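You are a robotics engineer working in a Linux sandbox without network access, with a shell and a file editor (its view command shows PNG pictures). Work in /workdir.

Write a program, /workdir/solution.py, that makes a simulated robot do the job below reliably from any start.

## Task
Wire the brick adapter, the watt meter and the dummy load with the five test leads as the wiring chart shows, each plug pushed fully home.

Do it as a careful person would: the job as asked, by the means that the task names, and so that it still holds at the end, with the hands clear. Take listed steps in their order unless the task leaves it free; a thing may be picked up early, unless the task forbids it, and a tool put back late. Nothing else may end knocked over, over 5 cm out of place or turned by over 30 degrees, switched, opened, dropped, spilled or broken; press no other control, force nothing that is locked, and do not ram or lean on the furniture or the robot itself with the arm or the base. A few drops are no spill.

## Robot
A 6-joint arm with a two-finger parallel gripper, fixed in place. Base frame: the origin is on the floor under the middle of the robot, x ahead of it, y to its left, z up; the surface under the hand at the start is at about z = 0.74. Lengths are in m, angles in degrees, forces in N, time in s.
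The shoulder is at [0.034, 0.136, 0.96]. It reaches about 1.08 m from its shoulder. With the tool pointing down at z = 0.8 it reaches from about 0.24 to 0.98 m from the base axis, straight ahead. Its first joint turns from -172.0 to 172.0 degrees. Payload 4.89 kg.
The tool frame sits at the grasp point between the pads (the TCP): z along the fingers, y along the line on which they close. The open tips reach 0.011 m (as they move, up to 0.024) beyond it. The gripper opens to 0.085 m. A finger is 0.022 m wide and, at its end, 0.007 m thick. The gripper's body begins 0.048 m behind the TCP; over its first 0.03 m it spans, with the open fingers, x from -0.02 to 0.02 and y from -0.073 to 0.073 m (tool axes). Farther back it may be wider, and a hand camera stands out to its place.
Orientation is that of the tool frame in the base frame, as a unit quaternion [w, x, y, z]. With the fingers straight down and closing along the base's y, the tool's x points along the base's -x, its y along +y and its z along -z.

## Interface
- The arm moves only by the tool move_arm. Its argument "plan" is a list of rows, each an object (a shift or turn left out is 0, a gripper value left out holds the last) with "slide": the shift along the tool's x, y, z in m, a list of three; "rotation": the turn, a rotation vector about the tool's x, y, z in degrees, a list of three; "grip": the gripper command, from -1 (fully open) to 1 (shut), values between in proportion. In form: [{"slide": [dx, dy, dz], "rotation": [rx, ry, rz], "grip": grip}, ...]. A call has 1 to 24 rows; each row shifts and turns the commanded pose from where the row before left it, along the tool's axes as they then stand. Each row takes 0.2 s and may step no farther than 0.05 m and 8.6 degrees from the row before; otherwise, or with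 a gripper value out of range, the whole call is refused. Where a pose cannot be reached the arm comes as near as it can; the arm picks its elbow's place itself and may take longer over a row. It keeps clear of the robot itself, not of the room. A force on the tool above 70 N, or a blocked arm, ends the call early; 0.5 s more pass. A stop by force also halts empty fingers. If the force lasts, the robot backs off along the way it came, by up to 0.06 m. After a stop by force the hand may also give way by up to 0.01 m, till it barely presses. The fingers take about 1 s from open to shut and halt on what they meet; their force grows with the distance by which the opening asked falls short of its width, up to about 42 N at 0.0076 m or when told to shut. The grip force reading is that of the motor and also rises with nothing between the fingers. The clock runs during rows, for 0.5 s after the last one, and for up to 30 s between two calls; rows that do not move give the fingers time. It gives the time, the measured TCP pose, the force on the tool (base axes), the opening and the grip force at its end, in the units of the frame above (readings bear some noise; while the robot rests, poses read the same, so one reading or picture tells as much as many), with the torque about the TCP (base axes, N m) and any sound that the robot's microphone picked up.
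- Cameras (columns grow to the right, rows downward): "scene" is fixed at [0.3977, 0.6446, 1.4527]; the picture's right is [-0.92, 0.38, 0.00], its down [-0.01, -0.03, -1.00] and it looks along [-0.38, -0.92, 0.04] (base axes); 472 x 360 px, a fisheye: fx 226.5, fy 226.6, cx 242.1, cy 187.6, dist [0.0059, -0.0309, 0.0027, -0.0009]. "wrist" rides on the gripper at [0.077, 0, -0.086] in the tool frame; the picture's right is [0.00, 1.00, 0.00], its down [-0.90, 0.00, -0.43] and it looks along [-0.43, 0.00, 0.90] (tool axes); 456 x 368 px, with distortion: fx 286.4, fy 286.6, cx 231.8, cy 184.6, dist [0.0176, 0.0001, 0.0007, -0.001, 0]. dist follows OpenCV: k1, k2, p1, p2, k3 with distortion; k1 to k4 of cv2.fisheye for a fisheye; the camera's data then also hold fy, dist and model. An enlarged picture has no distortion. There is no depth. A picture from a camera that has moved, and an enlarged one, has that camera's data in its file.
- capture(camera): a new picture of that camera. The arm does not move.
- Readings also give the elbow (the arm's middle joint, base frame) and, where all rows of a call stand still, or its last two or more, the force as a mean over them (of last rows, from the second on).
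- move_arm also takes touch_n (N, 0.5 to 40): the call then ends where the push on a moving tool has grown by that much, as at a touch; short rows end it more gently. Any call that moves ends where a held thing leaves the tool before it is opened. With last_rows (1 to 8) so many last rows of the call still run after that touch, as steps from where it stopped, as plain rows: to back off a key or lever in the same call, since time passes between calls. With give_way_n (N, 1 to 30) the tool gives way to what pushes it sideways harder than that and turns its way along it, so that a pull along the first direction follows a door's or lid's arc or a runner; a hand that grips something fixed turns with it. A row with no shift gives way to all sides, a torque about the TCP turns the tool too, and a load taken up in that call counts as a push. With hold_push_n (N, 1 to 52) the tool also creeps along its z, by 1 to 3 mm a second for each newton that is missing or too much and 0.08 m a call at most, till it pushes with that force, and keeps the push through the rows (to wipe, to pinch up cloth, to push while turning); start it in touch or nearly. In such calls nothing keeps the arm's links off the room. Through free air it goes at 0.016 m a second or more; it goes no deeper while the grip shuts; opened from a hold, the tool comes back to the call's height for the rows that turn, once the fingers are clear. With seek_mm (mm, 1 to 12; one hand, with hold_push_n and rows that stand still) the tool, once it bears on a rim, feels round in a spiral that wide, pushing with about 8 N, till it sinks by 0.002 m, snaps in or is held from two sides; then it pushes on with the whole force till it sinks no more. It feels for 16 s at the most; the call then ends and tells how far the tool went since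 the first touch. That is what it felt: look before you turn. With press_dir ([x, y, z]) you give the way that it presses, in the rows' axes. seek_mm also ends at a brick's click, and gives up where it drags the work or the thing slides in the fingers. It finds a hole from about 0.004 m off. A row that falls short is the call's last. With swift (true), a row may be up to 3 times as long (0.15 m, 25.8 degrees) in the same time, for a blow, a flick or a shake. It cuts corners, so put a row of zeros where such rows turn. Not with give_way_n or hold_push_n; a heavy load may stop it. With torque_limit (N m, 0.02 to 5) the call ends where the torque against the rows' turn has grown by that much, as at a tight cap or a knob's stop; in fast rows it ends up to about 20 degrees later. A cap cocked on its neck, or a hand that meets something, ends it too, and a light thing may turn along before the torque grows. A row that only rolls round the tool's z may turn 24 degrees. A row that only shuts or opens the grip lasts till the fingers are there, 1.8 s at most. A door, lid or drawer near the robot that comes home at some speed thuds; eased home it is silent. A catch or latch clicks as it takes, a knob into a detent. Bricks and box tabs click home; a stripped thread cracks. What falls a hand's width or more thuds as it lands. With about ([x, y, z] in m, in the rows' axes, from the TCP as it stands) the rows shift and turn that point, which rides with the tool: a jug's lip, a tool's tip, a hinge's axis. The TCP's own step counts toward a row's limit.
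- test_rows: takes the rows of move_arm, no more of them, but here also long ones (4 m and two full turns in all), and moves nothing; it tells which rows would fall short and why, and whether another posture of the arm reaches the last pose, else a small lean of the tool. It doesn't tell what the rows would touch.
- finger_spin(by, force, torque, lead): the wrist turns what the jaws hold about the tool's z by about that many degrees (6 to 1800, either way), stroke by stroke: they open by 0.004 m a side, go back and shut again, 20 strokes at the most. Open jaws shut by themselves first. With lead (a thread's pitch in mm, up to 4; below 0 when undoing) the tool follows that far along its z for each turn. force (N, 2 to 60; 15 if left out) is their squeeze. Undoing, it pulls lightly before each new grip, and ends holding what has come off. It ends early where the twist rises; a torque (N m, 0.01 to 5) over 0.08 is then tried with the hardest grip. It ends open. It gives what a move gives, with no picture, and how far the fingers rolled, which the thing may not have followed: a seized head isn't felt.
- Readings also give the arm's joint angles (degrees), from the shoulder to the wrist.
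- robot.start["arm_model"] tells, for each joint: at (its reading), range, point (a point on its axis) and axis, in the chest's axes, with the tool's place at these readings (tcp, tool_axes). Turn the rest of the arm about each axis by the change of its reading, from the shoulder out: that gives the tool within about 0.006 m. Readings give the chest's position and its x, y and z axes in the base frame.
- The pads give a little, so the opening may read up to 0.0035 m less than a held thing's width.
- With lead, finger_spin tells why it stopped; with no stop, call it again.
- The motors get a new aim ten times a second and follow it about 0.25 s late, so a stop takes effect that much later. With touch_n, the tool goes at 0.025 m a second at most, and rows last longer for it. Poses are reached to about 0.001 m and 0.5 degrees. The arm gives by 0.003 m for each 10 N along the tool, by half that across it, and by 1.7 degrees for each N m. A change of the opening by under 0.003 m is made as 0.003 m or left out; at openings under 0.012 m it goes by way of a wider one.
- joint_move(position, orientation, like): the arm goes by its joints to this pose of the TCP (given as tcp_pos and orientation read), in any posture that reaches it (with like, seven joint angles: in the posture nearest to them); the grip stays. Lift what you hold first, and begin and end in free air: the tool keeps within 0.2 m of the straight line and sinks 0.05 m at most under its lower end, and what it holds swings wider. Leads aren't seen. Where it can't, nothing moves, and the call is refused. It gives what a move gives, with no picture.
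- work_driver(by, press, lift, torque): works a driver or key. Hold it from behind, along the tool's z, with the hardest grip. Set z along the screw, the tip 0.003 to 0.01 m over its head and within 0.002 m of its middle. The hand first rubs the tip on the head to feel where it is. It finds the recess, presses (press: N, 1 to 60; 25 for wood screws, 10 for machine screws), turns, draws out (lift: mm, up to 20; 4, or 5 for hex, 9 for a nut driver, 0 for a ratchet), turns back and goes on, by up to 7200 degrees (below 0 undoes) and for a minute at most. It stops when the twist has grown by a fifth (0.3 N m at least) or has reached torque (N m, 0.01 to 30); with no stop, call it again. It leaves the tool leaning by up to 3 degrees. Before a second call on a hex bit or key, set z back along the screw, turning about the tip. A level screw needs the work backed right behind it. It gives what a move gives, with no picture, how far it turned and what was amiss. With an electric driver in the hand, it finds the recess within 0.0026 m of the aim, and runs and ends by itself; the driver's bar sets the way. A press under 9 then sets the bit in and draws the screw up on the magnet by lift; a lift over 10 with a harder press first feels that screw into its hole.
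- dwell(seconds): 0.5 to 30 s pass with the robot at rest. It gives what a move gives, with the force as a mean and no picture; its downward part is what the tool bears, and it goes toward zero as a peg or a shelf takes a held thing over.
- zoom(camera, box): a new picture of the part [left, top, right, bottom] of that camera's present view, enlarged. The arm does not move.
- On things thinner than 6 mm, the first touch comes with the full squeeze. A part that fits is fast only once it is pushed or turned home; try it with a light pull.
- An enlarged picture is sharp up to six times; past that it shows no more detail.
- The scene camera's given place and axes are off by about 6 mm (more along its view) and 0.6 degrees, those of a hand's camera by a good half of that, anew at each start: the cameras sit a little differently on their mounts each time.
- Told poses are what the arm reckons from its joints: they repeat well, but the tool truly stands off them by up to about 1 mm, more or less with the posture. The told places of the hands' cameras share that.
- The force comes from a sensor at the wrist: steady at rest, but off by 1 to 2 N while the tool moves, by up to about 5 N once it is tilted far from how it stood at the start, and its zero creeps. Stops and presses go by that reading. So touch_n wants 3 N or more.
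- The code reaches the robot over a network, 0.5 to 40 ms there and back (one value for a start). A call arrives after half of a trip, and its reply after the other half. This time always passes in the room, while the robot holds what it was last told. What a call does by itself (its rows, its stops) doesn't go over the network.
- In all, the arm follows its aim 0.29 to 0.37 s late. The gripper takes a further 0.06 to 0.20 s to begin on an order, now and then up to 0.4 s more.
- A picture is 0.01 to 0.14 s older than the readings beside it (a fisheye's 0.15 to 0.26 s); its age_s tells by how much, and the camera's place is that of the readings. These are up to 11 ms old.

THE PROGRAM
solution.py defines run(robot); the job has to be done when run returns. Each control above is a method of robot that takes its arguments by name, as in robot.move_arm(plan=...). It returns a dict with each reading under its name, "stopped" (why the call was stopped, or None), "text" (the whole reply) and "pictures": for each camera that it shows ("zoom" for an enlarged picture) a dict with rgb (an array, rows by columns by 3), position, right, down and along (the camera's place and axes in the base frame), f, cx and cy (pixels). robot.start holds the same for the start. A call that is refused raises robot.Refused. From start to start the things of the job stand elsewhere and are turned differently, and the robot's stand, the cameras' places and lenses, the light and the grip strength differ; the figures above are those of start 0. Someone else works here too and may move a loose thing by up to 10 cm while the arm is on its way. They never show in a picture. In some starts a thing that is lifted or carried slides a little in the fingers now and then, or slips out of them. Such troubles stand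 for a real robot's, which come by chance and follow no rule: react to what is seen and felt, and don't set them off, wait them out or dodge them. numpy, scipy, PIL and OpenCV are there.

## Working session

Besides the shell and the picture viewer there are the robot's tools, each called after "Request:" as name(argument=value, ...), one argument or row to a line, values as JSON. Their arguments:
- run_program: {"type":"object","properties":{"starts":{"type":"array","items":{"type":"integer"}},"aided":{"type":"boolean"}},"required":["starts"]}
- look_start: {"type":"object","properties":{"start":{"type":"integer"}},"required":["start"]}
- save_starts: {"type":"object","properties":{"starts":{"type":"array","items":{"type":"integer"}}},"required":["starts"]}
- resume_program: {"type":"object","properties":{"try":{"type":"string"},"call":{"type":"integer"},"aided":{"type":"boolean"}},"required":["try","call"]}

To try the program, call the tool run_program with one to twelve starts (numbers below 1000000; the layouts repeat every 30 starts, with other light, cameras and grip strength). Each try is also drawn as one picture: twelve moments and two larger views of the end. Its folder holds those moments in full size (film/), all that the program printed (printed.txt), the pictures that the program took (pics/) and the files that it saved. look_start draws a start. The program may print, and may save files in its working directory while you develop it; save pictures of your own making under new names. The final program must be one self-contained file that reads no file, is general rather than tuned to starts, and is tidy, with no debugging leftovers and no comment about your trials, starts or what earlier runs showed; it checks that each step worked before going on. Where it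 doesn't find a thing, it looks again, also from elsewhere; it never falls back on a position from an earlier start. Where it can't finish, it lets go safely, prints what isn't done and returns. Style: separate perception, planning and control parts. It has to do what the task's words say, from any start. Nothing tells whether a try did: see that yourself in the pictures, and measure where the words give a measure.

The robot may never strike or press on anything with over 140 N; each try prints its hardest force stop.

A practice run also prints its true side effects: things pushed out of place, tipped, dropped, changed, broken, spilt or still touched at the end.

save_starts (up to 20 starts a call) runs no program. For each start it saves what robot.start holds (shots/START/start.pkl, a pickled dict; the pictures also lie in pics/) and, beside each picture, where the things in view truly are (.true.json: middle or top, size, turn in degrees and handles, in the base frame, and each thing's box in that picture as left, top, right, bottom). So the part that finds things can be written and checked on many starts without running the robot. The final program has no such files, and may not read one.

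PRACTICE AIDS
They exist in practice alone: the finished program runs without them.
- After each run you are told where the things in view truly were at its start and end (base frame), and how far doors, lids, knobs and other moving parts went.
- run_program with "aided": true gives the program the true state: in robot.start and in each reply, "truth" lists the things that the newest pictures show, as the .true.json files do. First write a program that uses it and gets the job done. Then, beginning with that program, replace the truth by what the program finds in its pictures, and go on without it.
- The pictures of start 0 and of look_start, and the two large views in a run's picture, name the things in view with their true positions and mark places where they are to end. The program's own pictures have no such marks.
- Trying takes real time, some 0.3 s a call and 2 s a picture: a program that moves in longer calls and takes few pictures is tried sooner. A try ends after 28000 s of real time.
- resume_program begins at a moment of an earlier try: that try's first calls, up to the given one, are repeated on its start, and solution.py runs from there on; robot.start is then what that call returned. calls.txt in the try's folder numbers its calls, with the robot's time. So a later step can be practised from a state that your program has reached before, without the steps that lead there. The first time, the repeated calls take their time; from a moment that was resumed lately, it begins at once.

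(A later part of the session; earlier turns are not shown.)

```bash
cd /workdir && cat src/13_plugfit.py src/14_chart.py src/20_kin.py
```

```text
def plug_outline(plug, eye):
    """Points on a plug's outline as it shows from a place, and its outward normals there."""
    ahead = (eye - plug.face) @ plug.axis
    toward = unit(eye - plug.at(ahead))
    away = (eye - plug.face) @ toward
    steps = np.diff(PLUG_PROFILE, axis=0)
    lengths = np.linalg.norm(steps, axis=1)
    normals = steps[:, ::-1] * [1, -1] / lengths[:, None]
    samples = []
    for k, (corner, normal) in enumerate(zip(PLUG_PROFILE, normals)):
        if normal[1] > 0.1:
            count = max(1, round(lengths[k] / 0.001))
            s, r = (corner + np.outer((np.arange(count) + 0.5) / count, steps[k])).T
            cosine = (r - normal[0] * (ahead - s) / normal[1]) / away
            samples.append(np.column_stack([s, r, cosine, np.tile(normal, (count, 1))])[np.abs(cosine) < 1])
        before = normals[k - 1]
        if k and before[0] * normal[1] > before[1] * normal[0]:
            count = int(8 + 2500 * corner[1])
            cosine = np.cos((np.arange(count) + 0.5) * np.pi / count)
            sight = np.column_stack([np.full(count, ahead - corner[0]), away * cosine - corner[1]])
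            grazing = np.outer(np.abs(sight @ normal), before) + np.outer(np.abs(sight @ before), normal)
            rim = np.column_stack([np.tile(corner, (count, 1)), cosine, grazing])
            samples.append(rim[(sight @ normal) * (sight @ before) < 0])
    s, r, cosine, axial, radial = np.tile(np.vstack(samples), (2, 1)).T
    sine = np.sqrt(1 - cosine ** 2) * np.repeat([1, -1], len(s) // 2)
    spokes = np.outer(cosine, toward) + np.outer(sine, np.cross(plug.axis, toward))
    points = plug.at(s) + r[:, None] * spokes
    outward = (np.outer(axial, plug.axis) + radial[:, None] * spokes) / np.hypot(axial, radial)[:, None]
    rays = (eye - points) / np.linalg.norm(eye - plug.face)
    path = points - plug.face + np.multiply.outer(np.arange(0.001, 0.02, 0.0005), rays)
    along = path @ plug.axis
    solid = np.interp(-along, -PLUG_PROFILE[:, 0], PLUG_PROFILE[:, 1])
    visible = np.all(np.linalg.norm(path - along[..., None] * plug.axis, axis=-1) > solid - 5e-5, 0)
    return points[visible], outward[visible]


def displaced(plug, change):
    """A plug shifted by change[:3] and swung about its front face by change[3:6], taken at 0.02 m."""
    return Plug(plug.face + change[:3], unit(plug.axis + change[3:6] / 0.02))


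def edge_distance(view, colour, gains, near):
    """For each pixel, the signed distance in pixels from the patches of a lead's colour."""
    mask = colour_layers(view, gains, np.linalg.norm(near - view.origin), [colour])[colour] > 0.5
    inside = cv2.distanceTransform(mask.astype(np.uint8), cv2.DIST_L2, 5)
    outside = cv2.distanceTransform((~mask).astype(np.uint8), cv2.DIST_L2, 5)
    return cv2.GaussianBlur(np.clip(np.where(mask, 0.5 - inside, outside - 0.5), -99, 99), (0, 0), 1.0)


def fit_plug(views, colour, guess, sight, gains):
    """The pose of a plug, seen before along a line of sight, from its coloured patch in views
    from two places; and the share of its outline that fits."""
    fields = [edge_distance(view, colour, gains, guess.middle) * np.linalg.norm(guess.middle - view.origin) / view.f
              for view in views]

    def coloured_outlines(plug):
        outlines = [plug_outline(plug, view.origin)[0] for view in views]
        return [points[(points - plug.face) @ plug.axis < 1e-4] for points in outlines]

    def misfit(change, plug, outlines):
        errors = []
        for view, distance, points in zip(views, fields, outlines):
            swing = np.cross(plug.axis, change[3:6]) / 0.02
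            pixels = view.project(points + change[:3] + np.cross(swing, points - plug.face))
            errors.append(ndimage.map_coordinates(distance, pixels.T[::-1], order=1, cval=0.005))
        return 1000 * np.concatenate(errors + [0.1 * change])

    level, starts = unit(guess.axis * [1, 1, 0]), []
    shifts = np.array([rise * sight / sight[2] + along * level + across * np.cross(UP, level)
                       for rise in np.arange(-0.004, 0.06, 0.002) for along in np.arange(-0.009, 0.01, 0.003)
                       for across in (-0.002, 0, 0.002)])
    for pitch, yaw in itertools.product(range(-100, 41, 10), (-8, 0, 8)):
        axis = turn(UP, yaw) @ turn(unit(np.cross(level, sight)), pitch) @ level
        plug = Plug(guess.middle + axis * BODY_LENGTH / 2, axis)
        cost = sum(np.minimum(np.abs(view.sample(distance.astype(np.float32), points + shifts[:, None], 1.0)),
                              0.003).mean(1) for view, distance, points in zip(views, fields, coloured_outlines(plug)))
        starts.append((cost.min(), Plug(plug.face + shifts[cost.argmin()], axis)))
    fits = []
    for _, plug in sorted(starts, key=lambda start: start[0])[:3]:
        for scale in (1.0, 0.5, 0.25):
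            fit = optimize.least_squares(misfit, np.zeros(6), args=(plug, coloured_outlines(plug)),
                                         loss="cauchy", f_scale=scale, x_scale=0.001, max_nfev=15)
            plug = displaced(plug, fit.x)
        fits.append((plug, float(np.mean(np.abs(fit.fun) < 0.5)), fit.cost / len(fit.fun)))
    return min(fits, key=lambda item: item[2])[:2]


class EdgeImage:
    """A view's colour gradients, to be read across an outline."""

    def __init__(self, view, distance, blur):
        self.view = view
        sigma = max(1.0, blur * view.f / distance)
        smooth = cv2.GaussianBlur(view.rgb, (0, 0), sigma)
        self.gradients = [sigma * gradient for gradient in np.gradient(smooth, axis=(1, 0))]

    def strength(self, points, normals, shifts):
        """The edge strength at points of an outline, for each of several shifts of them."""
        across = self.view.project(points + 1e-4 * normals) - self.view.project(points)
        across /= np.linalg.norm(across, axis=1, keepdims=True)
        dx, dy = (self.view.sample(gradient, points + shifts) for gradient in self.gradients)
        return np.linalg.norm(dx * across[:, :1] + dy * across[:, 1:], axis=-1)


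def held_outline(plug, eye):
    """The part of a held plug's outline that does not lie against the pads, in the tool frame."""
    points, normals = plug_outline(plug, eye)
    corner = np.array([0.011, 0.0, 0.0245]) - eye
    clear = ((points - eye) @ [corner[2], 0, -corner[0]] > 0) | (np.abs(points[:, 1] - plug.face[1]) < 0.0042)
    return points[clear], normals[clear]


def fit_held_plug(views, guess):
    """The pose of the plug between the fingers, from its edges in views placed in the tool frame;
    and the share of its outline that was found."""
    eye, across = views[0].origin, np.array([0.0, 1.0, 0.0])
    distance = np.linalg.norm(guess.face - eye)
    coarse, fine = EdgeImage(views[0], distance, 0.0002), [EdgeImage(view, distance, 0.0001) for view in views]
    depth = unit((guess.face - eye) * [1, 0, 1])

    def best_places(plugs, backs, sides):
        shifts = np.array(list(itertools.product(np.arange(-0.012, 0.0121, 0.0003), backs, sides)))
        shifts = shifts @ np.array([np.cross(across, depth), depth, across])
        found = []
        for plug in plugs:
            points, normals = held_outline(plug, eye)
            weight = 0.4 + np.abs(normals @ plug.axis)
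            worth = np.tanh(coarse.strength(points, normals, shifts[:, None]) / 12) @ weight / weight.sum()
            found.append((worth.max(), Plug(plug.face + shifts[worth.argmax()], plug.axis)))
        return [plug for _, plug in sorted(found, key=lambda item: -item[0])]

    skewed = [Plug(guess.face, unit(guess.axis + skew * across)) for skew in np.linspace(-0.045, 0.045, 7)]
    centred = best_places(skewed, (-0.003, 0.0, 0.003), np.arange(-0.003, 0.0031, 0.0003))[0]
    face = guess.face + across * (centred.face - guess.face)
    pitched = [Plug(face, turn(across, pitch) @ centred.axis) for pitch in range(-32, 33, 4)]
    starts = best_places(pitched, np.arange(-0.009, 0.01, 0.0015), (-0.0003, 0.0, 0.0003))[:6]
    return max((snap_to_edges(fine, plug) for plug in starts + [centred, guess]), key=lambda fit: fit[1])


def snap_to_edges(images, plug):
    offsets = np.linspace(-0.001, 0.001, 81)
    swell = 0.0
    for reach in (0.0005, 0.0004, 0.0003, 0.0002, 0.00015, 0.00012, 0.00012):
        points, normals = held_outline(plug, images[0].view.origin)
        lever = np.cross(np.cross(points - plug.face, normals), plug.axis) / 0.02
        slopes = np.column_stack([normals, lever, np.ones(len(points))])
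        found, weights = [], []
        for image in images:
            strength = image.strength(points, normals, offsets[:, None, None] * normals)
            strength = ndimage.gaussian_filter1d(strength, 1.5, axis=0)
            peaks = (strength == ndimage.maximum_filter1d(strength, 9, axis=0)) * np.tanh(strength / 10) ** 2
            worth = peaks * np.exp(-0.5 * ((offsets[:, None] - swell) / reach) ** 2)
            found.append(offsets[worth.argmax(0)])
            weights.append(worth.max(0) * image.view.shows(points, 6))
        shown = sum(image.view.shows(points, 6).sum() for image in images)
        found, weights, slopes = np.concatenate(found), np.concatenate(weights), np.tile(slopes, (len(images), 1))
        damping = np.diag([0.003] * 3 + [0.01] * 3 + [3.0])
        change = np.linalg.solve(slopes.T @ (slopes * weights[:, None]) + damping, slopes.T @ (weights * found))
        plug, swell = displaced(plug, change), change[6]
    snap_to_edges.last = (points, normals, found, weights, swell)  # DEBUG
    return plug, weights.sum() / max(shown, 1)


def seat_gap(view, socket, colour, gains):
    """How far the body of a plug standing in a socket is above the panel; None if none stands there."""
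    distance = np.linalg.norm(socket - view.origin)
    plug = Plug(socket, -UP)
    layer = colour_layers(view, gains, distance, [colour])[colour]
    if view.sample(layer, plug.at(np.linspace(-0.028, -0.016, 13))[None]).mean() < 0.4:
        return None
    points, normals = plug_outline(plug, view.origin)
    height = points[:, 2] - socket[2]
    weights = np.full(len(points), 1 / len(points)) * (height > 0)
    for level, weight in ((0.0024, 0.6), (BODY_LENGTH - 0.001, 1.0), (TAIL_LENGTH, 0.5)):
        rim = (np.abs(height - level) < 0.0025) & (np.abs(normals[:, 2]) > 0.3)
        weights[rim] = weight / max(rim.sum(), 1)
    gaps, across = np.arange(-0.0015, PIN_LENGTH, 0.0001), unit(np.cross(UP, socket - view.origin))
    image, worths = EdgeImage(view, distance, 0.0002), []
    for aside, lean in itertools.product(np.linspace(-0.002, 0.002, 17), (-0.025, 0, 0.025)):
        outline = points + np.outer(aside + lean * height, across)
        worths.append(np.tanh(image.strength(outline, normals, gaps[:, None, None] * UP) / 8) @ weights)
    return float(gaps[np.max(worths, 0).argmax()])


def is_home(gap):
    return gap is not None and gap < 0.0012


# ---- the wiring chart ----------------------------------------------------------------

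def read_chart(views, gains):
    """The wiring, as {colour: [(box name, socket number), ...]}, from views of the chart taken
    from one place in front of it; None if it cannot be read.

    Just short of the terminals all ten wire ends run side by side. Their colours, grouped by
    instrument, tell which lead goes into which socket."""
    first, distance = views[0], 0.5
    grid = first.origin + plane_grid((-0.4, -0.32), (0.4, 0.12), distance, 0.001) @ first.axes.T
    labels, pale = np.zeros(grid.shape[:2], int), np.zeros(grid.shape[:2])
    for view in views:
        fresh = view.past_fingers(grid, 2) & (pale == 0)
        layers = [view.sample(layer, grid) for layer in colour_layers(view, gains, distance, COLOURS).values()]
        labels[fresh] = np.argmax([np.full(pale.shape, 0.45)] + layers, 0)[fresh]
        pale[fresh] = view.sample(cv2.blur(view.rgb * gains, (3, 3)).min(2), grid)[fresh] + 1
    upright = [ndimage.binary_opening(labels == k + 1, np.ones((13, 2))) for k in range(len(COLOURS))]
    votes = collections.Counter()
    for row, brightness in enumerate(np.pad(pale, ((0, 0), (0, 8)))):
        wires = []
        for colour, mask in zip(COLOURS, upright):
            for left, right in np.flatnonzero(np.diff(mask[row], prepend=False, append=False)).reshape(-1, 2):
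                paper = sorted([brightness[left - 6], brightness[right + 5]])
                if right - left < 12 and paper[0] > max(0.85 * paper[1], 1.4 * brightness[left:right].min()):
                    wires.append(((left + right) / 2, colour))
        wiring = wiring_from(sorted(wires))
        if wiring:
            votes[wiring] += 1
    read_chart.votes = list(votes.values())  # DEBUG
    if not votes or max(votes.values()) < 6:
        return None
    return dict(votes.most_common(1)[0][0])


def wiring_from(wires):
    """The wiring that a row of (place, colour) wire ends stands for, if it is a whole one."""
    if sorted(colour for _, colour in wires) != sorted(2 * COLOURS):
        return None
    gaps = np.diff([place for place, _ in wires])
    groups = np.split(np.array([colour for _, colour in wires]), np.flatnonzero(gaps > 1.6 * np.median(gaps)) + 1)
    by_count = {len(model.discs): model.name for model in BOX_MODELS}
    if sorted(map(len, groups)) != sorted(by_count):
        return None
    return tuple((colour, tuple((by_count[len(group)], int(k)) for group in groups
                                for k in np.flatnonzero(group == colour))) for colour in COLOURS)


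# ======================================================================================
# Planning
# ======================================================================================

@dataclass
class Pose:
    """A pose of the tool. Its camera side faces the azimuth; the fingers swing from straight
    down towards that side by the tilt, and the whole hand rolls about that heading by the lean."""
    position: np.ndarray
    azimuth: float
    tilt: float
    lean: float = 0.0

    @property
    def axes(self):
        return (turn(UP, self.azimuth) @ turn([1, 0, 0], self.lean) @ turn([0, 1, 0], -self.tilt)
                @ np.diag([1.0, -1.0, -1.0]))

    @property
    def angles(self):
        return np.array([self.azimuth, self.tilt, self.lean])

    def to_room(self, local):
        return self.position + np.asarray(local) @ self.axes.T

    def to_tool(self, points):
        return (np.asarray(points) - self.position) @ self.axes

    def shifted(self, by):
        return Pose(self.position + by, *self.angles)

    def at_height(self, z):
        return self.shifted((z - self.position[2]) * UP)

    def turn_to(self, other):
        """The rotation vector, in this pose's axes and in degrees, that leads to another."""
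        return Rotation.from_matrix(self.axes.T @ other.axes).as_rotvec(degrees=True)

    def towards(self, other, share):
        return Pose(self.position + share * (other.position - self.position),
                    *(self.angles + share * (other.angles - self.angles)))


def angles_of(axes):
    """The azimuth, tilt and lean of a tool frame."""
    azimuth, lean, tilt = Rotation.from_matrix(axes @ np.diag([1, -1, -1])).as_euler("ZXY", degrees=True)
    return azimuth, -tilt, lean


def pose_placing(local, place, azimuth, tilt, lean=0.0):
    """The pose that puts a point of the tool at a place."""
    pose = Pose(np.zeros(3), azimuth, tilt, lean)
    return pose.shifted(place - pose.to_room(local))


def pose_looking(target, distance, azimuth, tilt):
    """The pose that has a target straight ahead of the camera."""
    sight = Pose(np.zeros(3), azimuth, tilt - CAMERA_PITCH).axes[:, 2]
    return pose_placing(CAMERA_IN_TOOL, target - distance * sight, azimuth, tilt)


class Kinematics:
    """Tells which poses the arm reaches in its elbow-up working posture."""

    def __init__(self, start):
        model = start["arm_model"]
        self.rest = np.array(model["at"], float)
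        self.limits = np.array(model["range"]) + np.transpose([[3, 3, 0, 14, 3, 3, 2.5], [-3, -3, 0, -7, -3, -3, -2.5]])
        self.points, self.axes = np.array(model["point"], float), np.array(model["axis"], float)
        self.moving = np.linalg.norm(self.axes, axis=1) > 0.5
        self.tcp = np.array(model["tcp"], float)
        self.chest, self.chest_axes = np.array(start["chest position"]), np.array(start["chest axes"])
        self.tool = self.chest_axes @ Rotation.from_quat(start["orientation"], scalar_first=True).as_matrix()

    def _forward(self, joints):
        rotation, shift, lines = np.eye(3), np.zeros(3), []
        steps = Rotation.from_rotvec(np.radians(joints - self.rest)[:, None] * self.axes).as_matrix()
        for point, axis, step in zip(self.points, self.axes, steps):
            lines.append((rotation @ point + shift, rotation @ axis))
            shift = shift + rotation @ (point - step @ point)
            rotation = rotation @ step
        tcp = rotation @ self.tcp + shift
        points, axes = np.moveaxis(np.array(lines), 1, 0)
        return tcp, rotation @ self.tool, points, axes

    def joints_for(self, pose):
        """The joint angles for a pose; None if it is out of reach, or too near a limit or the robot's body."""
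        position, axes = self.chest_axes @ (pose.position - self.chest), self.chest_axes @ pose.axes
        swing = azimuth_of(position) - 10
        joints = np.array([swing, 35, 0, 80, 115, 90, 180 + swing - pose.azimuth], float)
        for _ in range(20):
            tcp, tool, points, lines = self._forward(joints)
            error = np.r_[position - tcp, 0.3 * Rotation.from_matrix(axes @ tool.T).as_rotvec()]
            if np.linalg.norm(error) < 5e-4:
                within = (joints >= self.limits[:, 0]) & (joints <= self.limits[:, 1])
                return joints if within[self.moving].all() and position[0] > 0.33 else None
            jacobian = np.hstack([np.cross(lines, tcp - points), 0.3 * lines]).T
            step = np.degrees(jacobian.T @ np.linalg.solve(jacobian @ jacobian.T + 1e-5 * np.eye(6), error))
            joints += step * min(1.0, 25 / np.abs(step).max())
        return None

    def reaches(self, *poses):
        return all(self.joints_for(pose) is not None for pose in poses)

    def links(self, joints):
        """The middles and the radii of balls that fill the forearm and the wrist."""
        _, _, points, axes = self._forward(joints)
        elbow, first, second, flange = points[3:]
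        third = second + axes[5] * ((flange - second) @ axes[5])
        forearm = np.linspace(elbow, first, 25)
        wrist = [np.linspace(a - 0.02 * unit(b - a), b, 10) for a, b in itertools.pairwise((first, second, third, flange))]
        return self.chest + np.vstack([forearm] + wrist) @ self.chest_axes, np.repeat([0.062, 0.048], [25, 30])

    def within_reach(self, pose):
        """The pose, brought towards the middle of the arm's range as far as it takes to reach it."""
        outward = pose.position * [1, 1, 0]
        way = 0.62 * unit(outward) - outward
        shifted = (pose.shifted(length * unit(way)) for length in np.arange(0, np.linalg.norm(way) + 0.05, 0.02))
        return next(filter(self.reaches, shifted), pose)


def tip_depth(opening):
    """How far the finger tips reach beyond the TCP."""
    return np.sqrt(0.0575 ** 2 - (opening / 2 - 0.0057) ** 2) - 0.0335


@functools.cache
def hand_points(opening):
    """Points on the outside of the fingers, the gripper's body and the camera, in the tool frame."""
    w, tip = opening / 2, tip_depth(opening)
    profile = np.array([(0.011, w, tip), (0.011, w + 0.007, tip), (0.011, w + 0.012, tip - 0.012),
                        (0.011, w + 0.016, tip - 0.036), (0.014, w + 0.031, tip - 0.048),
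                        (0.014, 0.067, -0.066), (0.02, 0.067, -0.078), (0.02, 0.035, -0.095)])
    edge = np.vstack([np.linspace(a, b, 7) for a, b in itertools.pairwise(profile)])
    fingers = [edge * [sx, sy, 1] for sx in (-1, 0, 1) for sy in (-1, 1)]
    pads = list(itertools.product((-0.011, 0.011), (-w, w), tip - np.linspace(0, 0.05, 9)))
    palm = list(itertools.product((-0.02, 0.02), np.linspace(-0.05, 0.05, 11), np.linspace(-0.048, -0.078, 4)))
    body = [0.039 * heading(a) + z * UP for a in range(0, 360, 15) for z in np.linspace(-0.088, -0.14, 7)]
    camera = CAMERA_IN_TOOL + list(itertools.product((-0.02, 0.0, 0.028), (-0.02, 0.0, 0.02), (-0.035, -0.01, 0.01)))
    return np.vstack(fingers + [pads, palm, body, camera])
```

```bash
cd /workdir && cat src/21_plan.py src/30_arm.py src/90_debug.py
```

```text
PICK_OPENING, PINCH_OPENING = 0.022, 0.017
FULL_DEPTH, FIRM_DEPTH = 0.007, 0.0025
GRIP_ALONG = -0.0215
PAD_CORNER = np.array([-0.011, 0.0, 0.024])
HANG_TILT, HANG_OFFSET, HANG_LENGTH = 20.0, 0.075, 0.29


@dataclass
class Bench:
    """What the robot knows of the work place."""
    boxes: dict
    table_z: float
    wiring: dict = None
    seated: dict = field(default_factory=dict)
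    leads: LeadMap = None

    def __post_init__(self):
        """Notes the middle of the row of instruments, and the azimuth of the way from there to the front."""
        places = np.array([box.origin for box in self.boxes.values()])
        self.middle = places.mean(0)
        across = np.linalg.svd((places - self.middle)[:, :2])[2][1]
        facing = sum(heading(box.yaw + 90)[:2] for box in self.boxes.values())
        self.front = azimuth_of(across * np.sign(across @ facing)) % 360

    def point(self, along, ahead):
        """The point at the panels' height so far along the row and so far in front of it."""
        return self.middle + along * heading(self.front - 90) + ahead * heading(self.front)

    def is_in_front(self, point):
        return (point - self.middle) @ heading(self.front) > 0.035 and self.floor_under(point) == self.table_z

    def place(self, socket):
        return self.boxes[socket[0]].sockets()[socket[1]]

    def label(self, socket):
        return f"{self.boxes[socket[0]].model.labels[socket[1]]} of the {socket[0]}"

    def open_sockets(self, colour):
        return [socket for socket in self.wiring[colour] if socket not in self.seated]

    def anchor(self, colour):
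        """Where a lead is plugged in already, if anywhere."""
        return next((self.place(socket) for socket in self.wiring[colour] if socket in self.seated), None)

    def floor_under(self, point):
        tops = [box.origin[2] for box in self.boxes.values()
                if box.distance([*point[:2], self.table_z]) < 0 and point[2] > box.origin[2]]
        return max(tops + [self.table_z])

    def clearance(self, points, radii=0.0, apart_from=None):
        """The least distance of points or balls from the instruments, the leaning chart, and the
        seated plugs with the stiff first bit of their cables."""
        gaps = [box.distance(points) for box in self.boxes.values()]
        for socket in self.seated:
            if socket != apart_from:
                offset = points - self.place(socket)
                offset[:, 2] -= np.clip(offset[:, 2], 0, TAIL_LENGTH + 0.012)
                gaps.append(np.linalg.norm(offset, axis=1) - BODY_RADIUS)
        ahead, height = (points - self.middle) @ heading(self.front) + CHART_BEHIND, points[:, 2] - self.table_z
        sine, cosine = np.sin(np.radians(CHART_LEAN)), np.cos(np.radians(CHART_LEAN))
        gaps.append(np.maximum(ahead * cosine + height * sine, height - CHART_HEIGHT))
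        return float((np.min(gaps, 0) - radii).min())


@dataclass
class Grasp:
    """Where the hand comes down on a plug, how wide open, and how far the pads reach past the plug's axis."""
    pose: Pose
    opening: float
    depth: float
    cost: float


def grasp_at(bench, plug, slant, roll, opening=PICK_OPENING):
    """The hand's pose on a plug with its fingers at a slant to the plug's axis, as deep as the
    floor allows; and how far the pads then reach past the axis."""
    over = turn(plug.axis, roll) @ unit(UP - plug.axis * plug.axis[2] + 1e-6 * heading(bench.front))
    sine, cosine = np.sin(np.radians(slant)), np.cos(np.radians(slant))
    x, z = sine * plug.axis + cosine * over, cosine * plug.axis - sine * over
    square = slant > 80
    pose = pose_placing(PAD_CORNER * [not square, 1, 1], plug.at(-0.015 if square else GRIP_ALONG) - FULL_DEPTH * over,
                        *angles_of(np.column_stack([x, np.cross(z, x), z])))
    lowest = pose.to_room(hand_points(opening))[:, 2].min()
    rise = max(0.0, bench.floor_under(plug.middle) - lowest) / max(over[2], 0.05)
    return pose.shifted(rise * over), FULL_DEPTH - rise


def held_in(pose, plug):
    """Where a plug is in the tool frame once the fingers have closed on it at a pose."""
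    return Plug(pose.to_tool(plug.face) * [1, 0, 1], unit(plug.axis @ pose.axes * [1, 0, 1]))


def arm_room(bench, kinematics, pose):
    """How far the forearm and the wrist keep from everything at a pose; below zero if it is out of reach."""
    joints = kinematics.joints_for(pose)
    return -1.0 if joints is None else bench.clearance(*kinematics.links(joints))


def wind_wrist(bench, kinematics, pose):
    """The pose with the wrist wound so that the arm can come down to it; None if it cannot."""
    for azimuth in (pose.azimuth % 360, pose.azimuth % 360 + 360):
        wound = Pose(pose.position, azimuth, pose.tilt, pose.lean)
        if azimuth < 400 and arm_room(bench, kinematics, wound) > 0.003 and kinematics.reaches(wound.shifted(0.06 * UP)):
            return wound
    return None


def hand_is_clear(bench, pose, floor, opening=PICK_OPENING):
    points = pose.to_room(hand_points(opening))
    points[:, 2] = np.maximum(points[:, 2], floor + 0.004)
    return bench.clearance(points) > 0.003


def finger_room(bench, clutter, pose, floor, opening=PICK_OPENING):
    """How far the low parts of the open fingers, and what they sweep in shutting, keep from other leads."""
    reach = opening / 2 + 0.007
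    points = pose.to_room(list(itertools.product(np.linspace(-0.011, 0.011, 9), np.linspace(-reach, reach, 15),
                                                 0.024 - np.arange(0, 0.016, 0.003))))
    points = points[points[:, 2] < floor + 0.007]
    return bench.leads.lookup(clutter, points).min() if len(points) else 0.05


def plan_grasp(bench, kinematics, clutter, plug):
    """A grasp that leaves the pin free and lets the wrist stand the plug upright; None if there is none."""
    floor, steep, best = bench.floor_under(plug.middle), plug.axis[2] < -0.3, None
    rolls = (0, 8, -8, 20, -20, 40, -40, 70, -70) if steep else (0, 7, -7)
    options = itertools.product((40, 46, 52), rolls, (0, 6, -6, 11, -11))
    for cost, slant, roll, skew in sorted((s - 40 + abs(r) + 2 * abs(k), s, r, k) for s, r, k in options):
        if best and best.cost <= cost:
            break
        axis = turn(UP, skew) @ plug.axis
        pose, depth = grasp_at(bench, Plug(plug.at(GRIP_ALONG) - GRIP_ALONG * axis, axis), slant, roll)
        if depth < 0.0035 or abs(pose.lean) > 35 or not hand_is_clear(bench, pose, floor):
            continue
        room = finger_room(bench, clutter, pose, floor)
        pose = wind_wrist(bench, kinematics, pose) if room > 0.001 else None
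        if pose:
            cost += 2000 * max(0.0, 0.005 - room) + 500 * max(0.0, 0.025 - arm_room(bench, kinematics, pose))
            if not best or cost < best.cost:
                best = Grasp(pose, PICK_OPENING, depth, cost)
    return best


def lying_plug(bench, middle, azimuth):
    axis = heading(azimuth)
    return Plug(np.array([*middle[:2], bench.table_z + BODY_RADIUS]) + axis * BODY_LENGTH / 2, axis)


def spot_worth(bench, kinematics, clutter, plug):
    """How good a spot is for a plug to lie at and be taken from; None if it will not do."""
    inside = bench.leads.lookup(bench.leads.mat_depth, plug.middle)
    if inside < 0.035:
        return None
    pose, _ = grasp_at(bench, plug, 46, 0)
    pose.azimuth %= 360
    hand, arm = bench.clearance(pose.to_room(hand_points(PICK_OPENING))), arm_room(bench, kinematics, pose)
    if hand < 0.006 or arm < -0.01:
        return None
    free = bench.leads.lookup(clutter, plug.at(GRIP_ALONG))
    return np.minimum([inside, hand, arm, free], [0.06, 0.03, 0.05, 0.04]) @ [300, 400, 500, 300]


def plan_pinches(bench, kinematics, clutter, plug):
    """Holds that are good enough to draw a plug away from what crowds it, the better ones first."""
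    floor, pinches = bench.floor_under(plug.middle), []
    rolls = (0, 7, -7, 12, -12, 16, -16, 20, -20, 25, -25)
    for roll, slant, flip in itertools.product(rolls, (90, 65, 45, 115), (False, True)):
        pose, depth = grasp_at(bench, plug, slant, roll, PINCH_OPENING)
        if flip:
            pose = Pose(pose.position, pose.azimuth + 180, -pose.tilt, -pose.lean)
        if depth < -0.002 or not hand_is_clear(bench, pose, floor, PINCH_OPENING):
            continue
        pose = wind_wrist(bench, kinematics, pose)
        if pose:
            crowded = finger_room(bench, clutter, pose, floor, PINCH_OPENING) < 0.001
            pinches.append(Grasp(pose, PINCH_OPENING, depth, abs(roll) + 15 * crowded + 15 * (depth < FIRM_DEPTH)))
        if len(pinches) == 6:
            break
    return sorted(pinches, key=lambda pinch: pinch.cost)


def plan_shift(bench, kinematics, clutter, colour, plug):
    """A pinch on a plug, and the pose that brings it to where it can be taken properly; None if there is none.
    Fingers that have to lean too far to hold the plug rake it out sideways instead."""
    anchor, level = bench.anchor(colour), unit(plug.axis * [1, 1, 0])
    root = plug.middle - 0.25 * level if anchor is None else anchor
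    pinches, spots = plan_pinches(bench, kinematics, clutter, plug), []
    if pinches and pinches[0].depth < FIRM_DEPTH:
        pose, side = pinches[0].pose, np.cross(UP, level)
        return pinches[0], pose.shifted(-0.06 * np.sign(side @ pose.axes[:, 2]) * side)
    pinches = [pinch for pinch in pinches if pinch.depth >= FIRM_DEPTH]
    for along, ahead in itertools.product(np.arange(-0.36, 0.37, 0.02), np.arange(0.08, 0.25, 0.02)):
        place = bench.point(along, ahead)
        reach, way = np.linalg.norm((place - root)[:2]), np.linalg.norm((place - plug.middle)[:2])
        if anchor is None:
            fitting = reach > 0.23 and way < (0.14 if bench.is_in_front(plug.middle) else 0.3)
        else:
            fitting = 0.215 < reach < 0.26
        if pinches and fitting and way > 0.02:
            spot = lying_plug(bench, place, azimuth_of(place - root))
            worth = spot_worth(bench, kinematics, clutter, spot)
            if worth is not None:
                spots.append((worth - 60 * way, spot))
    flatten = turn(np.cross(level, UP), -np.degrees(np.arcsin(plug.axis[2])))
    for (_, spot), pinch in itertools.product(sorted(spots, key=lambda item: -item[0])[:20], pinches):
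        azimuth, tilt, lean = angles_of(turn(UP, azimuth_of(spot.axis) - azimuth_of(level)) @ flatten @ pinch.pose.axes)
        azimuth = pinch.pose.azimuth + wrap(azimuth - pinch.pose.azimuth)
        pose = pose_placing(pinch.pose.to_tool(plug.middle), spot.middle, azimuth, tilt, lean)
        if (arm_room(bench, kinematics, pose) > 0.003 and kinematics.reaches(pose.shifted(0.06 * UP))
                and hand_is_clear(bench, pose, bench.table_z)):
            return pinch, pose
    return None


def upright_pose(held, place, azimuth):
    """The pose in which a held plug stands upright with its front face at a place."""
    return pose_placing(held.tip, place - PIN_LENGTH * UP, azimuth, -np.degrees(np.arctan2(held.axis[0], held.axis[2])))


def room_at_socket(bench, pose, held, socket):
    """How far the hand and the held plug, standing upright near a socket, keep from the other plugs."""
    ring = BODY_RADIUS * np.array([heading(angle) for angle in range(0, 360, 30)])
    points = np.vstack([pose.to_room(hand_points(PICK_OPENING)), pose.to_room(held.face) + ring])
    points[:, 2] = np.maximum(points[:, 2], bench.place(socket)[2] + 0.01)
    return bench.clearance(points, apart_from=socket)


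def plan_brush(bench, kinematics, pose, held, socket, way):
    """The end of the level stroke with which the held plug's pin gets farthest along a way."""
    strokes = [np.zeros(3)]
    for swerve in (0, 20, -20, 40, -40, 55, -55):
        for stroke in np.outer(np.linspace(0.05, 1, 15), turn(UP, swerve) @ way):
            end = pose.shifted(stroke)
            if room_at_socket(bench, end, held, socket) < -0.002 or arm_room(bench, kinematics, end) < 0.003:
                break
            strokes.append(stroke)
    return pose.shifted(max(strokes, key=lambda stroke: stroke @ way))


def insertion_azimuths(bench, kinematics, held, socket):
    """The sides from which the hand can work at a socket, each with the room that it has there."""
    found = {}
    for azimuth in bench.boxes[socket[0]].yaw + 90 + np.arange(-60, 81, 10):
        pose = upright_pose(held, bench.place(socket), azimuth)
        room = room_at_socket(bench, pose, held, socket)
        among_cables = any(np.linalg.norm((pose.to_room(CAMERA_IN_TOOL) - bench.place(other))[:2]) < 0.07
                           for other in bench.seated)
        if (room > 0.001 and not among_cables and arm_room(bench, kinematics, pose) > 0.01
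                and kinematics.reaches(pose.shifted(0.07 * UP + 0.03 * heading(azimuth)))):
            found[azimuth] = min(room, 0.006)
    return found


@dataclass
class Delivery:
    """Where a plug goes and from which side. A lead's first plug goes by way of a pose from which
    the hanging lead is let down, so that its other plug comes to lie in the open."""
    socket: tuple
    azimuth: float
    hang: Pose = None


def plan_second_end(bench, kinematics, held, colour):
    """Works from the roomiest side, and from as near the front as may be."""
    socket, = bench.open_sockets(colour)
    sides = insertion_azimuths(bench, kinematics, held, socket)
    if not sides:
        return None
    return Delivery(socket, max(sides, key=lambda azimuth: 5000 * sides[azimuth] - abs(azimuth - bench.front)))


def plan_first_end(bench, kinematics, clutter, held, colour):
    """The cable arches away from the hand, so the free plug is landed off to the hand's side, and
    comes to point between the two ways."""
    @functools.cache
    def landing(socket, way, pointing):
        spot = lying_plug(bench, bench.place(socket) + 0.215 * heading(way), pointing)
        return spot, spot_worth(bench, kinematics, clutter, spot)

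    options = []
    for socket in bench.wiring[colour]:
        sides = insertion_azimuths(bench, kinematics, held, socket)
        for way, (azimuth, room) in itertools.product(bench.front + np.arange(-64, 65, 8), sides.items()):
            if 40 < abs(azimuth - way) < 120:
                spot, worth = landing(socket, way, round(way + 0.42 * (azimuth - way), -1))
                if worth is not None:
                    worth += 1000 * room - 0.1 * abs(abs(azimuth - way) - 75) - 0.03 * abs(azimuth - bench.front)
                    options.append((worth, socket, azimuth, spot))
    for _, socket, azimuth, spot in sorted(options, key=lambda option: -option[0]):
        over = spot.face + HANG_OFFSET * heading(azimuth) + (HANG_LENGTH + 0.03) * UP
        hang = pose_placing(held.face, over, azimuth, upright_pose(held, over, azimuth).tilt + HANG_TILT)
        if kinematics.reaches(hang):
            log("first end", socket, round(azimuth), spot.middle[:2], round(azimuth_of(spot.middle - bench.place(socket))), round(azimuth_of(spot.axis)), round(_))  # DEBUG
            return Delivery(socket, azimuth, hang)
    return None


def plan_delivery(bench, kinematics, clutter, held, colour):
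    if bench.anchor(colour) is None:
        return plan_first_end(bench, kinematics, clutter, held, colour)
    return plan_second_end(bench, kinematics, held, colour)


def lead_order(bench):
    """The unfinished leads: a half-plugged one first, then short spans before those that arch over
    them, and far sockets before the near ones that the hand has to reach across."""
    def rank(colour):
        a, b = (bench.place(socket) for socket in bench.wiring[colour])
        return len(bench.open_sockets(colour)), np.linalg.norm(a - b) - 0.5 * np.linalg.norm((a + b)[:2] / 2)

    return sorted((colour for colour in bench.wiring if bench.open_sockets(colour)), key=rank)


def loose_plugs(bench, colour):
    """The plugs of a colour on the map, apart from any that stands in a socket."""
    def is_seated(plug):
        sight = unit(bench.leads.eye - plug.middle)
        return any(np.linalg.norm(np.cross(bench.place(socket) + 0.015 * UP - plug.middle, sight)) < 0.016
                   for socket, seated in bench.seated.items() if seated == colour)

    plugs = [plug for plug in bench.leads.plugs(colour) if not is_seated(plug)]
    log(colour, [(p.middle[:2].round(3).tolist(), round(azimuth_of(p.axis)), round(p.score, 2)) for p in plugs])  # DEBUG
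    return plugs


def choose_plug(bench, kinematics, tried):
    """The colour and the plug to take next, given those tried in vain; None if no plug is in sight."""
    options = []
    for rank, colour in enumerate(lead_order(bench)):
        clutter, wanted = bench.leads.clutter(colour), len(bench.open_sockets(colour))
        for number, plug in enumerate(loose_plugs(bench, colour)):
            lying = lying_plug(bench, plug.middle, azimuth_of(plug.axis))
            grasp = plan_grasp(bench, kinematics, clutter, lying)
            if grasp:
                cost = grasp.cost + 0.08 * abs(grasp.pose.azimuth - 150)
            else:
                shift = plan_shift(bench, kinematics, clutter, colour, lying)
                cost = 60 + (shift[0].cost if shift else 70)
            repeats = sum(other == colour and np.linalg.norm(place - plug.middle) < 0.04 for other, place in tried)
            options.append((cost + 15 * rank + 100 * wanted + 150 * (number >= wanted) + 45 * repeats, colour, plug))
        if options and min(option[0] for option in options) < 215 + 15 * rank:
            break
    return min(options, key=lambda option: option[0])[1:] if options else None


# ======================================================================================
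# Control
# ======================================================================================

class Setback(Exception):
    """A step did not work; the job looks again and tries anew."""


class Arm:
    """Straight moves, the gripper and the hand camera."""

    def __init__(self, robot):
        self.robot = robot
        self.reading = robot.start
        self.aim = self.pose
        self.lens = robot.capture(camera="wrist")["pictures"]["wrist"]
        self.mount = np.zeros(7)

    @property
    def pose(self):
        azimuth, tilt, lean = angles_of(Rotation.from_quat(self.reading["orientation"], scalar_first=True).as_matrix())
        joints = self.reading["joint angles"]
        wound = 180 + joints[0] - joints[6]
        return Pose(np.array(self.reading["tcp_pos"]), wound + wrap(azimuth - wound), tilt, lean)

    @property
    def opening(self):
        return self.reading["opening"]

    @property
    def force(self):
        return np.array(self.reading["force"])

    @property
    def holding(self):
        return 0.002 < self.opening < 0.016 and self.reading["finger_force"] > 8

    def call(self, control, **arguments):
        try:
            return getattr(self.robot, control)(**arguments)
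        except self.robot.Refused as refusal:
            raise Setback(f"{control} was refused: {refusal}") from refusal

    def move(self, *goals, step=0.04, opening=None, **options):
        """Goes through poses in straight lines; True if it was neither stopped nor fell short."""
        poses = [self.aim]
        for start, goal in itertools.pairwise((self.aim, *goals)):
            count = int(np.ceil(max(np.linalg.norm(goal.position - start.position) / step,
                                    np.linalg.norm(goal.angles - start.angles) / 7.0, 1)))
            poses += [start.towards(goal, k / count) for k in range(1, count + 1)]
        rows = [{"slide": last.to_tool(pose.position).tolist(), "rotation": last.turn_to(pose).tolist()}
                for last, pose in itertools.pairwise(poses)]
        if opening is not None:
            rows[0]["grip"] = 1 - 2 * opening / FULL_OPENING
        for part in np.array_split(np.arange(len(rows)), (len(rows) + 23) // 24):
            self.reading = self.call("move_arm", plan=[rows[k] for k in part], **options)
            self.aim, pose = poses[part[-1] + 1], self.pose
            if "heard" in self.reading: log("   heard", self.reading["heard"])  # DEBUG
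            slack = 1 + np.linalg.norm(self.force) / 6
            astray = (np.linalg.norm(pose.position - self.aim.position) > 0.006 * slack
                      or np.linalg.norm(pose.turn_to(self.aim)) > 2 * slack)
            if self.reading["stopped"] or astray:
                log("   stop:", self.reading["stopped"] or "ASTRAY " + self.reading["text"][:200].replace("\n", "|"), self.reading["tcp_pos"], self.reading["force"])  # DEBUG
                self.aim = pose
                return False
        return True

    def travel(self, *goals, **options):
        if not self.move(*goals, **options):
            raise Setback(f"the arm did not get there: {self.reading['stopped'] or 'it fell short'}")

    def settle(self, seconds=0.5):
        """Rests in free air and takes the measured pose as the commanded one."""
        self.reading = self.call("dwell", seconds=seconds)
        self.aim = self.pose

    def nudge(self, goal):
        """Goes to a pose close by, and makes up for what the arm falls short of it."""
        self.travel(goal, step=0.01)
        for _ in range(2):
            self.aim = self.pose
            if np.linalg.norm(goal.position - self.aim.position) < 0.0004:
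                break
            self.travel(goal, goal)

    def grip(self, opening):
        self.reading = self.call("move_arm", plan=[{"grip": 1 - 2 * opening / FULL_OPENING}])

    def zoom(self, middle=None, times=1.0):
        """A view of the part of the picture around a pixel."""
        size = np.array(self.lens["rgb"].shape[1::-1], float)
        half = size / (2 * times)
        middle = size / 2 if middle is None else np.clip(middle, half, size - half)
        box = [int(round(edge)) for edge in (*(middle - half), *(middle + half))]
        return View(self.call("zoom", camera="wrist", box=box)["pictures"]["zoom"], self.mount)

    def look_at(self, point, width):
        """A view centred on a point, about so wide there."""
        x, y, z = (self.pose.to_tool(point) - CAMERA_IN_TOOL) @ turn([0, 1, 0], -CAMERA_PITCH)
        local = (np.array([y, -x, z]) - self.mount[:3]) @ Rotation.from_rotvec(self.mount[3:6]).as_matrix()
        scale = self.lens["f"] / max(local[2], 0.01)
        times = np.clip(self.lens["rgb"].shape[1] / (scale * width), 1, 6)
        return self.zoom([self.lens["cx"], self.lens["cy"]] + scale * local[:2], times)

    def tiles(self):
        """Enlarged views that together cover the picture ahead of the fingers."""
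        height, width = self.lens["rgb"].shape[:2]
        return [self.zoom((u * width, v * height), 2.5) for v in (0.2, 0.5) for u in (0.5, 0.2, 0.8)]


import time as _time, pickle as _pickle
np.set_printoptions(precision=4, suppress=True, linewidth=200)
class Spy:
    def __init__(s, r): s.r = r; s.start = r.start; s.Refused = r.Refused; s.n = 0; s.last = r.start; s.t = 0
    def __getattr__(s, k):
        f = getattr(s.r, k)
        def g(**kw):
            s.n += 1; s.last = f(**kw); s.t = s.last.get('t', s.t)
            for p in s.last.get('pictures', {}).values(): p['n'] = s.n
            return s.last
        return g
SPY = None
def log(*a):
    print(f"[{SPY.n} {SPY.t:.0f}s]", *[round(float(x), 4) if isinstance(x, (float, np.floating)) else x for x in a])
def keep(tag, **kw):
    def c(v):
        if isinstance(v, View): return v.picture
        if isinstance(v, (list, tuple)): return [c(x) for x in v]
        if isinstance(v, dict): return {k: c(x) for k, x in v.items()}
        if isinstance(v, Box): return dict(name=v.model.name, origin=v.origin, yaw=v.yaw)
        if hasattr(v, '__dataclass_fields__'): return c(dict(vars(v)))
        return v
    _pickle.dump(c(kw), open(f"k{SPY.n:04d}_{tag}.pkl", "wb"))
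def truth(colour, near):
    T = [t for t in SPY.last.get('truth', []) if t['name'] == colour + ' banana plug']
    if T:
        t = min(T, key=lambda t: np.linalg.norm(t['centre'] - near)); return 'err', (np.array(t['centre']) - near).round(4), t['yaw'], t['tilt']
def scene(tag, P, half=55):
    if not WATCH: return
    if not hasattr(SPY.r, '_sc'): SPY.r._sc = SPY.capture(camera='scene')['pictures']['scene']
    c = SPY.r._sc
    d = np.array([c['right'], c['down'], c['along']]) @ (np.array(P) - c['position'])
    r = np.hypot(d[0], d[1]); th = np.arctan2(r, d[2]); u, v = c['cx'] + c['f'] * th * d[0] / r, c['cy'] + c['f'] * th * d[1] / r
    try: z = SPY.zoom(camera='scene', box=[u - half, v - half * .76, u + half, v + half * .76])
    except Exception: return
    cv2.imwrite(f"s{SPY.n:04d}_{tag}.jpg", z['pictures']['zoom']['rgb'][:, :, ::-1])
_run = run
def run(robot):
    global SPY
    SPY = Spy(robot); t = _time.time()
    try: _run(SPY)
    finally: print(' ' * 2500); log('real', _time.time() - t, 'cpu', _time.process_time())
```

```bash
cd /workdir && cat lg.sh sm.sh; ls runs | tail -12; grep -n -B6 -A14 "has been moved" runs/018_start40/printed.txt | cut -c1-220; grep -c BRUSH runs/018_*/printed.txt; grep -h "box " runs/01[4-8]_*/printed.txt | cut -c1-200 | head
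```

```text
#!/bin/bash
# lg.sh run pattern
grep -E "${2:-.}" runs/$1/printed.txt | grep -v '^ *$' | sed 's/array//g; s/np.float64//g; s/the force on the tool changed by as much as was asked; the commanded pose now lies on the row.s line, as far along as the tool got//; s/stopped in row/row/; s/; the commanded pose is now the measured one//; s/  */ /g' | cut -c1-${3:-170}
#!/bin/bash
for d in runs/$1_start*; do r=$(basename $d); echo "== $r $(grep -c 'GAP' $d/printed.txt) $(grep -o 'real [0-9]*' $d/printed.txt)"; ./lg.sh $r 'SETBACK|SHIFT|SHOUL|missed|MOVED|blocked|limit|left|ASTRAY|thud|Stopped|Error|Trace' ${2:-140} | head -${3:-12}; done
017_start26
017_start27
017_start28
017_start29
018_start29
018_start32
018_start40
018_start50
018_start51
018_start53
018_start54
018_start59
103-[280 293s]   push 1.8 [-4.1  0.8 25. ]
104-[284 297s] GAP green ('dummy load', 2) -0.0004 True ('err', array([ 0.0003, -0.0019,  0.    ]), 68.0, 1)
105-[295 304s] black [([0.517, 0.192], 180, 0.95), ([0.889, 0.187], 0, 0.94)]
106-[295 304s] blue [([0.588, 0.207], 180, 0.91), ([0.961, 0.215], 0, 0.83)]
107-[301 313s] located black [0.5184 0.1915 0.7439] 180 -4.5 0.72 ('err', array([ 0.0006, -0.0015,  0.0022]), 89.0, 90)
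108-[301 313s] first end ('watt meter', 3) 150 [0.8135 0.3107] 92 120 70
109:[304 317s] SETBACK the black plug has been moved
110-[314 324s] black [([0.517, 0.192], 180, 0.95), ([0.889, 0.187], 0, 0.94)]
111-[314 324s] blue [([0.588, 0.207], 180, 0.95), ([0.96, 0.215], 0, 0.74)]
112-[314 324s] orange [([0.692, 0.347], 180, 0.84), ([1.059, 0.299], -12, 0.73)]
113-[320 332s] located orange [0.6923 0.3462 0.747 ] 179 4.1 0.73 ('err', array([-0.0003, -0.0022, -0.0011]), 89.0, 90)
114-[320 332s] first end ('dummy load', 0) 161 [0.6483 0.3115] 68 110 69
115-[329 346s]    stop: stopped in row 5: the force on the tool changed by as much as was asked; the commanded pose now lies on the row's line, as far along as the tool got [0.7059, 0.346, 0.7647] [-0.6, 0.6, -0.3]
116-[330 347s] down [179.  42.   0.] [-0.4  0.1 -0.2]
117-[331 348s] gripped 0.0112 44.9
118-[341 364s] held [18.72  1.58 41.96] [45.2 -0.1] 0.71 ('err', array([ 0.0017, -0.0021, -0.0002]), 93.0, 4)
119-[342 364s] socket (array([-0.61,  0.26,  0.  ]), True)
120-[346 368s] cable (np.float64(0.4374249838292599), np.float32(3.0), np.float32(2.0), 'red')
121-[351 371s] held [19.22  1.12 41.55] [46.1 -0.1] 0.79 ('err', array([ 0.0024, -0.0021, -0.0002]), 93.0, 3)
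122-[352 371s] socket (array([ 0.27, -0.6 ,  0.  ]), True)
123-[355 375s]   feel [-0.1  0.2  2.5] [-0.5  0.  -0.3]
runs/018_start29/printed.txt:0
runs/018_start32/printed.txt:6
runs/018_start40/printed.txt:6
runs/018_start50/printed.txt:2
runs/018_start51/printed.txt:0
runs/018_start53/printed.txt:0
runs/018_start54/printed.txt:0
runs/018_start59/printed.txt:2
[469 502s] box dummy load (0.72931307554245, np.float64(-1.1873780175215602), [0.5350225300133535, 0.0024341173984860614, 0.7886958091917009]) (0.72931307554245, np.float64(-1.1873780175215602), [0.53
[527 563s] box dummy load (0.7472069263458252, np.float64(-1.1873780175215602), [0.5350225300133535, 0.0024341173984860614, 0.7886958091917009]) (0.7472069263458252, np.float64(-1.1873780175215602), [
[588 634s] box dummy load (0.7395987510681152, np.float64(-1.1873780175215602), [0.5350018078408145, 0.0014343321257573283, 0.7886958091917009]) (0.7395987510681152, np.float64(-1.1873780175215602), [
[588 634s] box brick adapter (0.7230584025382996, np.float64(-2.2737717227638283), [0.9041095903119953, 0.008917591734291052, 0.7886958091917009]) (0.7230827212333679, np.float64(-2.2737717227638283),
[647 697s] box dummy load (0.7438578009605408, np.float64(-1.1873780175215602), [0.5350225300133535, 0.0024341173984860614, 0.7886958091917009]) (0.7438898682594299, np.float64(-1.1873780175215602), [
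[647 697s] box brick adapter (0.6976079940795898, np.float64(-2.2737717227638283), [0.9041095903119953, 0.008917591734291052, 0.7886958091917009]) (0.6976079940795898, np.float64(-2.2737717227638283),
[347 368s] box dummy load (0.6961002349853516, np.float64(6.117460670267948), [0.54270129117627, 0.006833236709419543, 0.7896089173458726]) (0.6960656642913818, np.float64(6.117460670267948), [0.54270
[405 426s] box dummy load (0.7238640785217285, np.float64(6.117460670267948), [0.54270129117627, 0.006833236709419543, 0.7896089173458726]) (0.7238109707832336, np.float64(6.117460670267948), [0.54270
[468 498s] box dummy load (0.6162432432174683, np.float64(6.117460670267948), [0.543695596690661, 0.006939803796512553, 0.7896089173458726]) (0.6162599325180054, np.float64(6.117460670267948), [0.5436
[526 557s] box dummy load (0.6589547991752625, np.float64(6.117460670267948), [0.543695596690661, 0.006939803796512553, 0.7896089173458726]) (0.6589547991752625, np.float64(6.117460670267948), [0.5436
```

```bash
cd /workdir && for d in runs/018_*; do echo == $d; grep -E "missed|SHOULDER" $d/printed.txt | cut -c1-100 | tr '\n' ';'; echo; done; df -h /workdir | tail -1; du -sh runs
```

```text
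== runs/018_start29

== runs/018_start32

== runs/018_start40

== runs/018_start50

== runs/018_start51

== runs/018_start53

== runs/018_start54

== runs/018_start59

/dev/vda        252G  7.5G   74G  10% /
6.2G	runs
```

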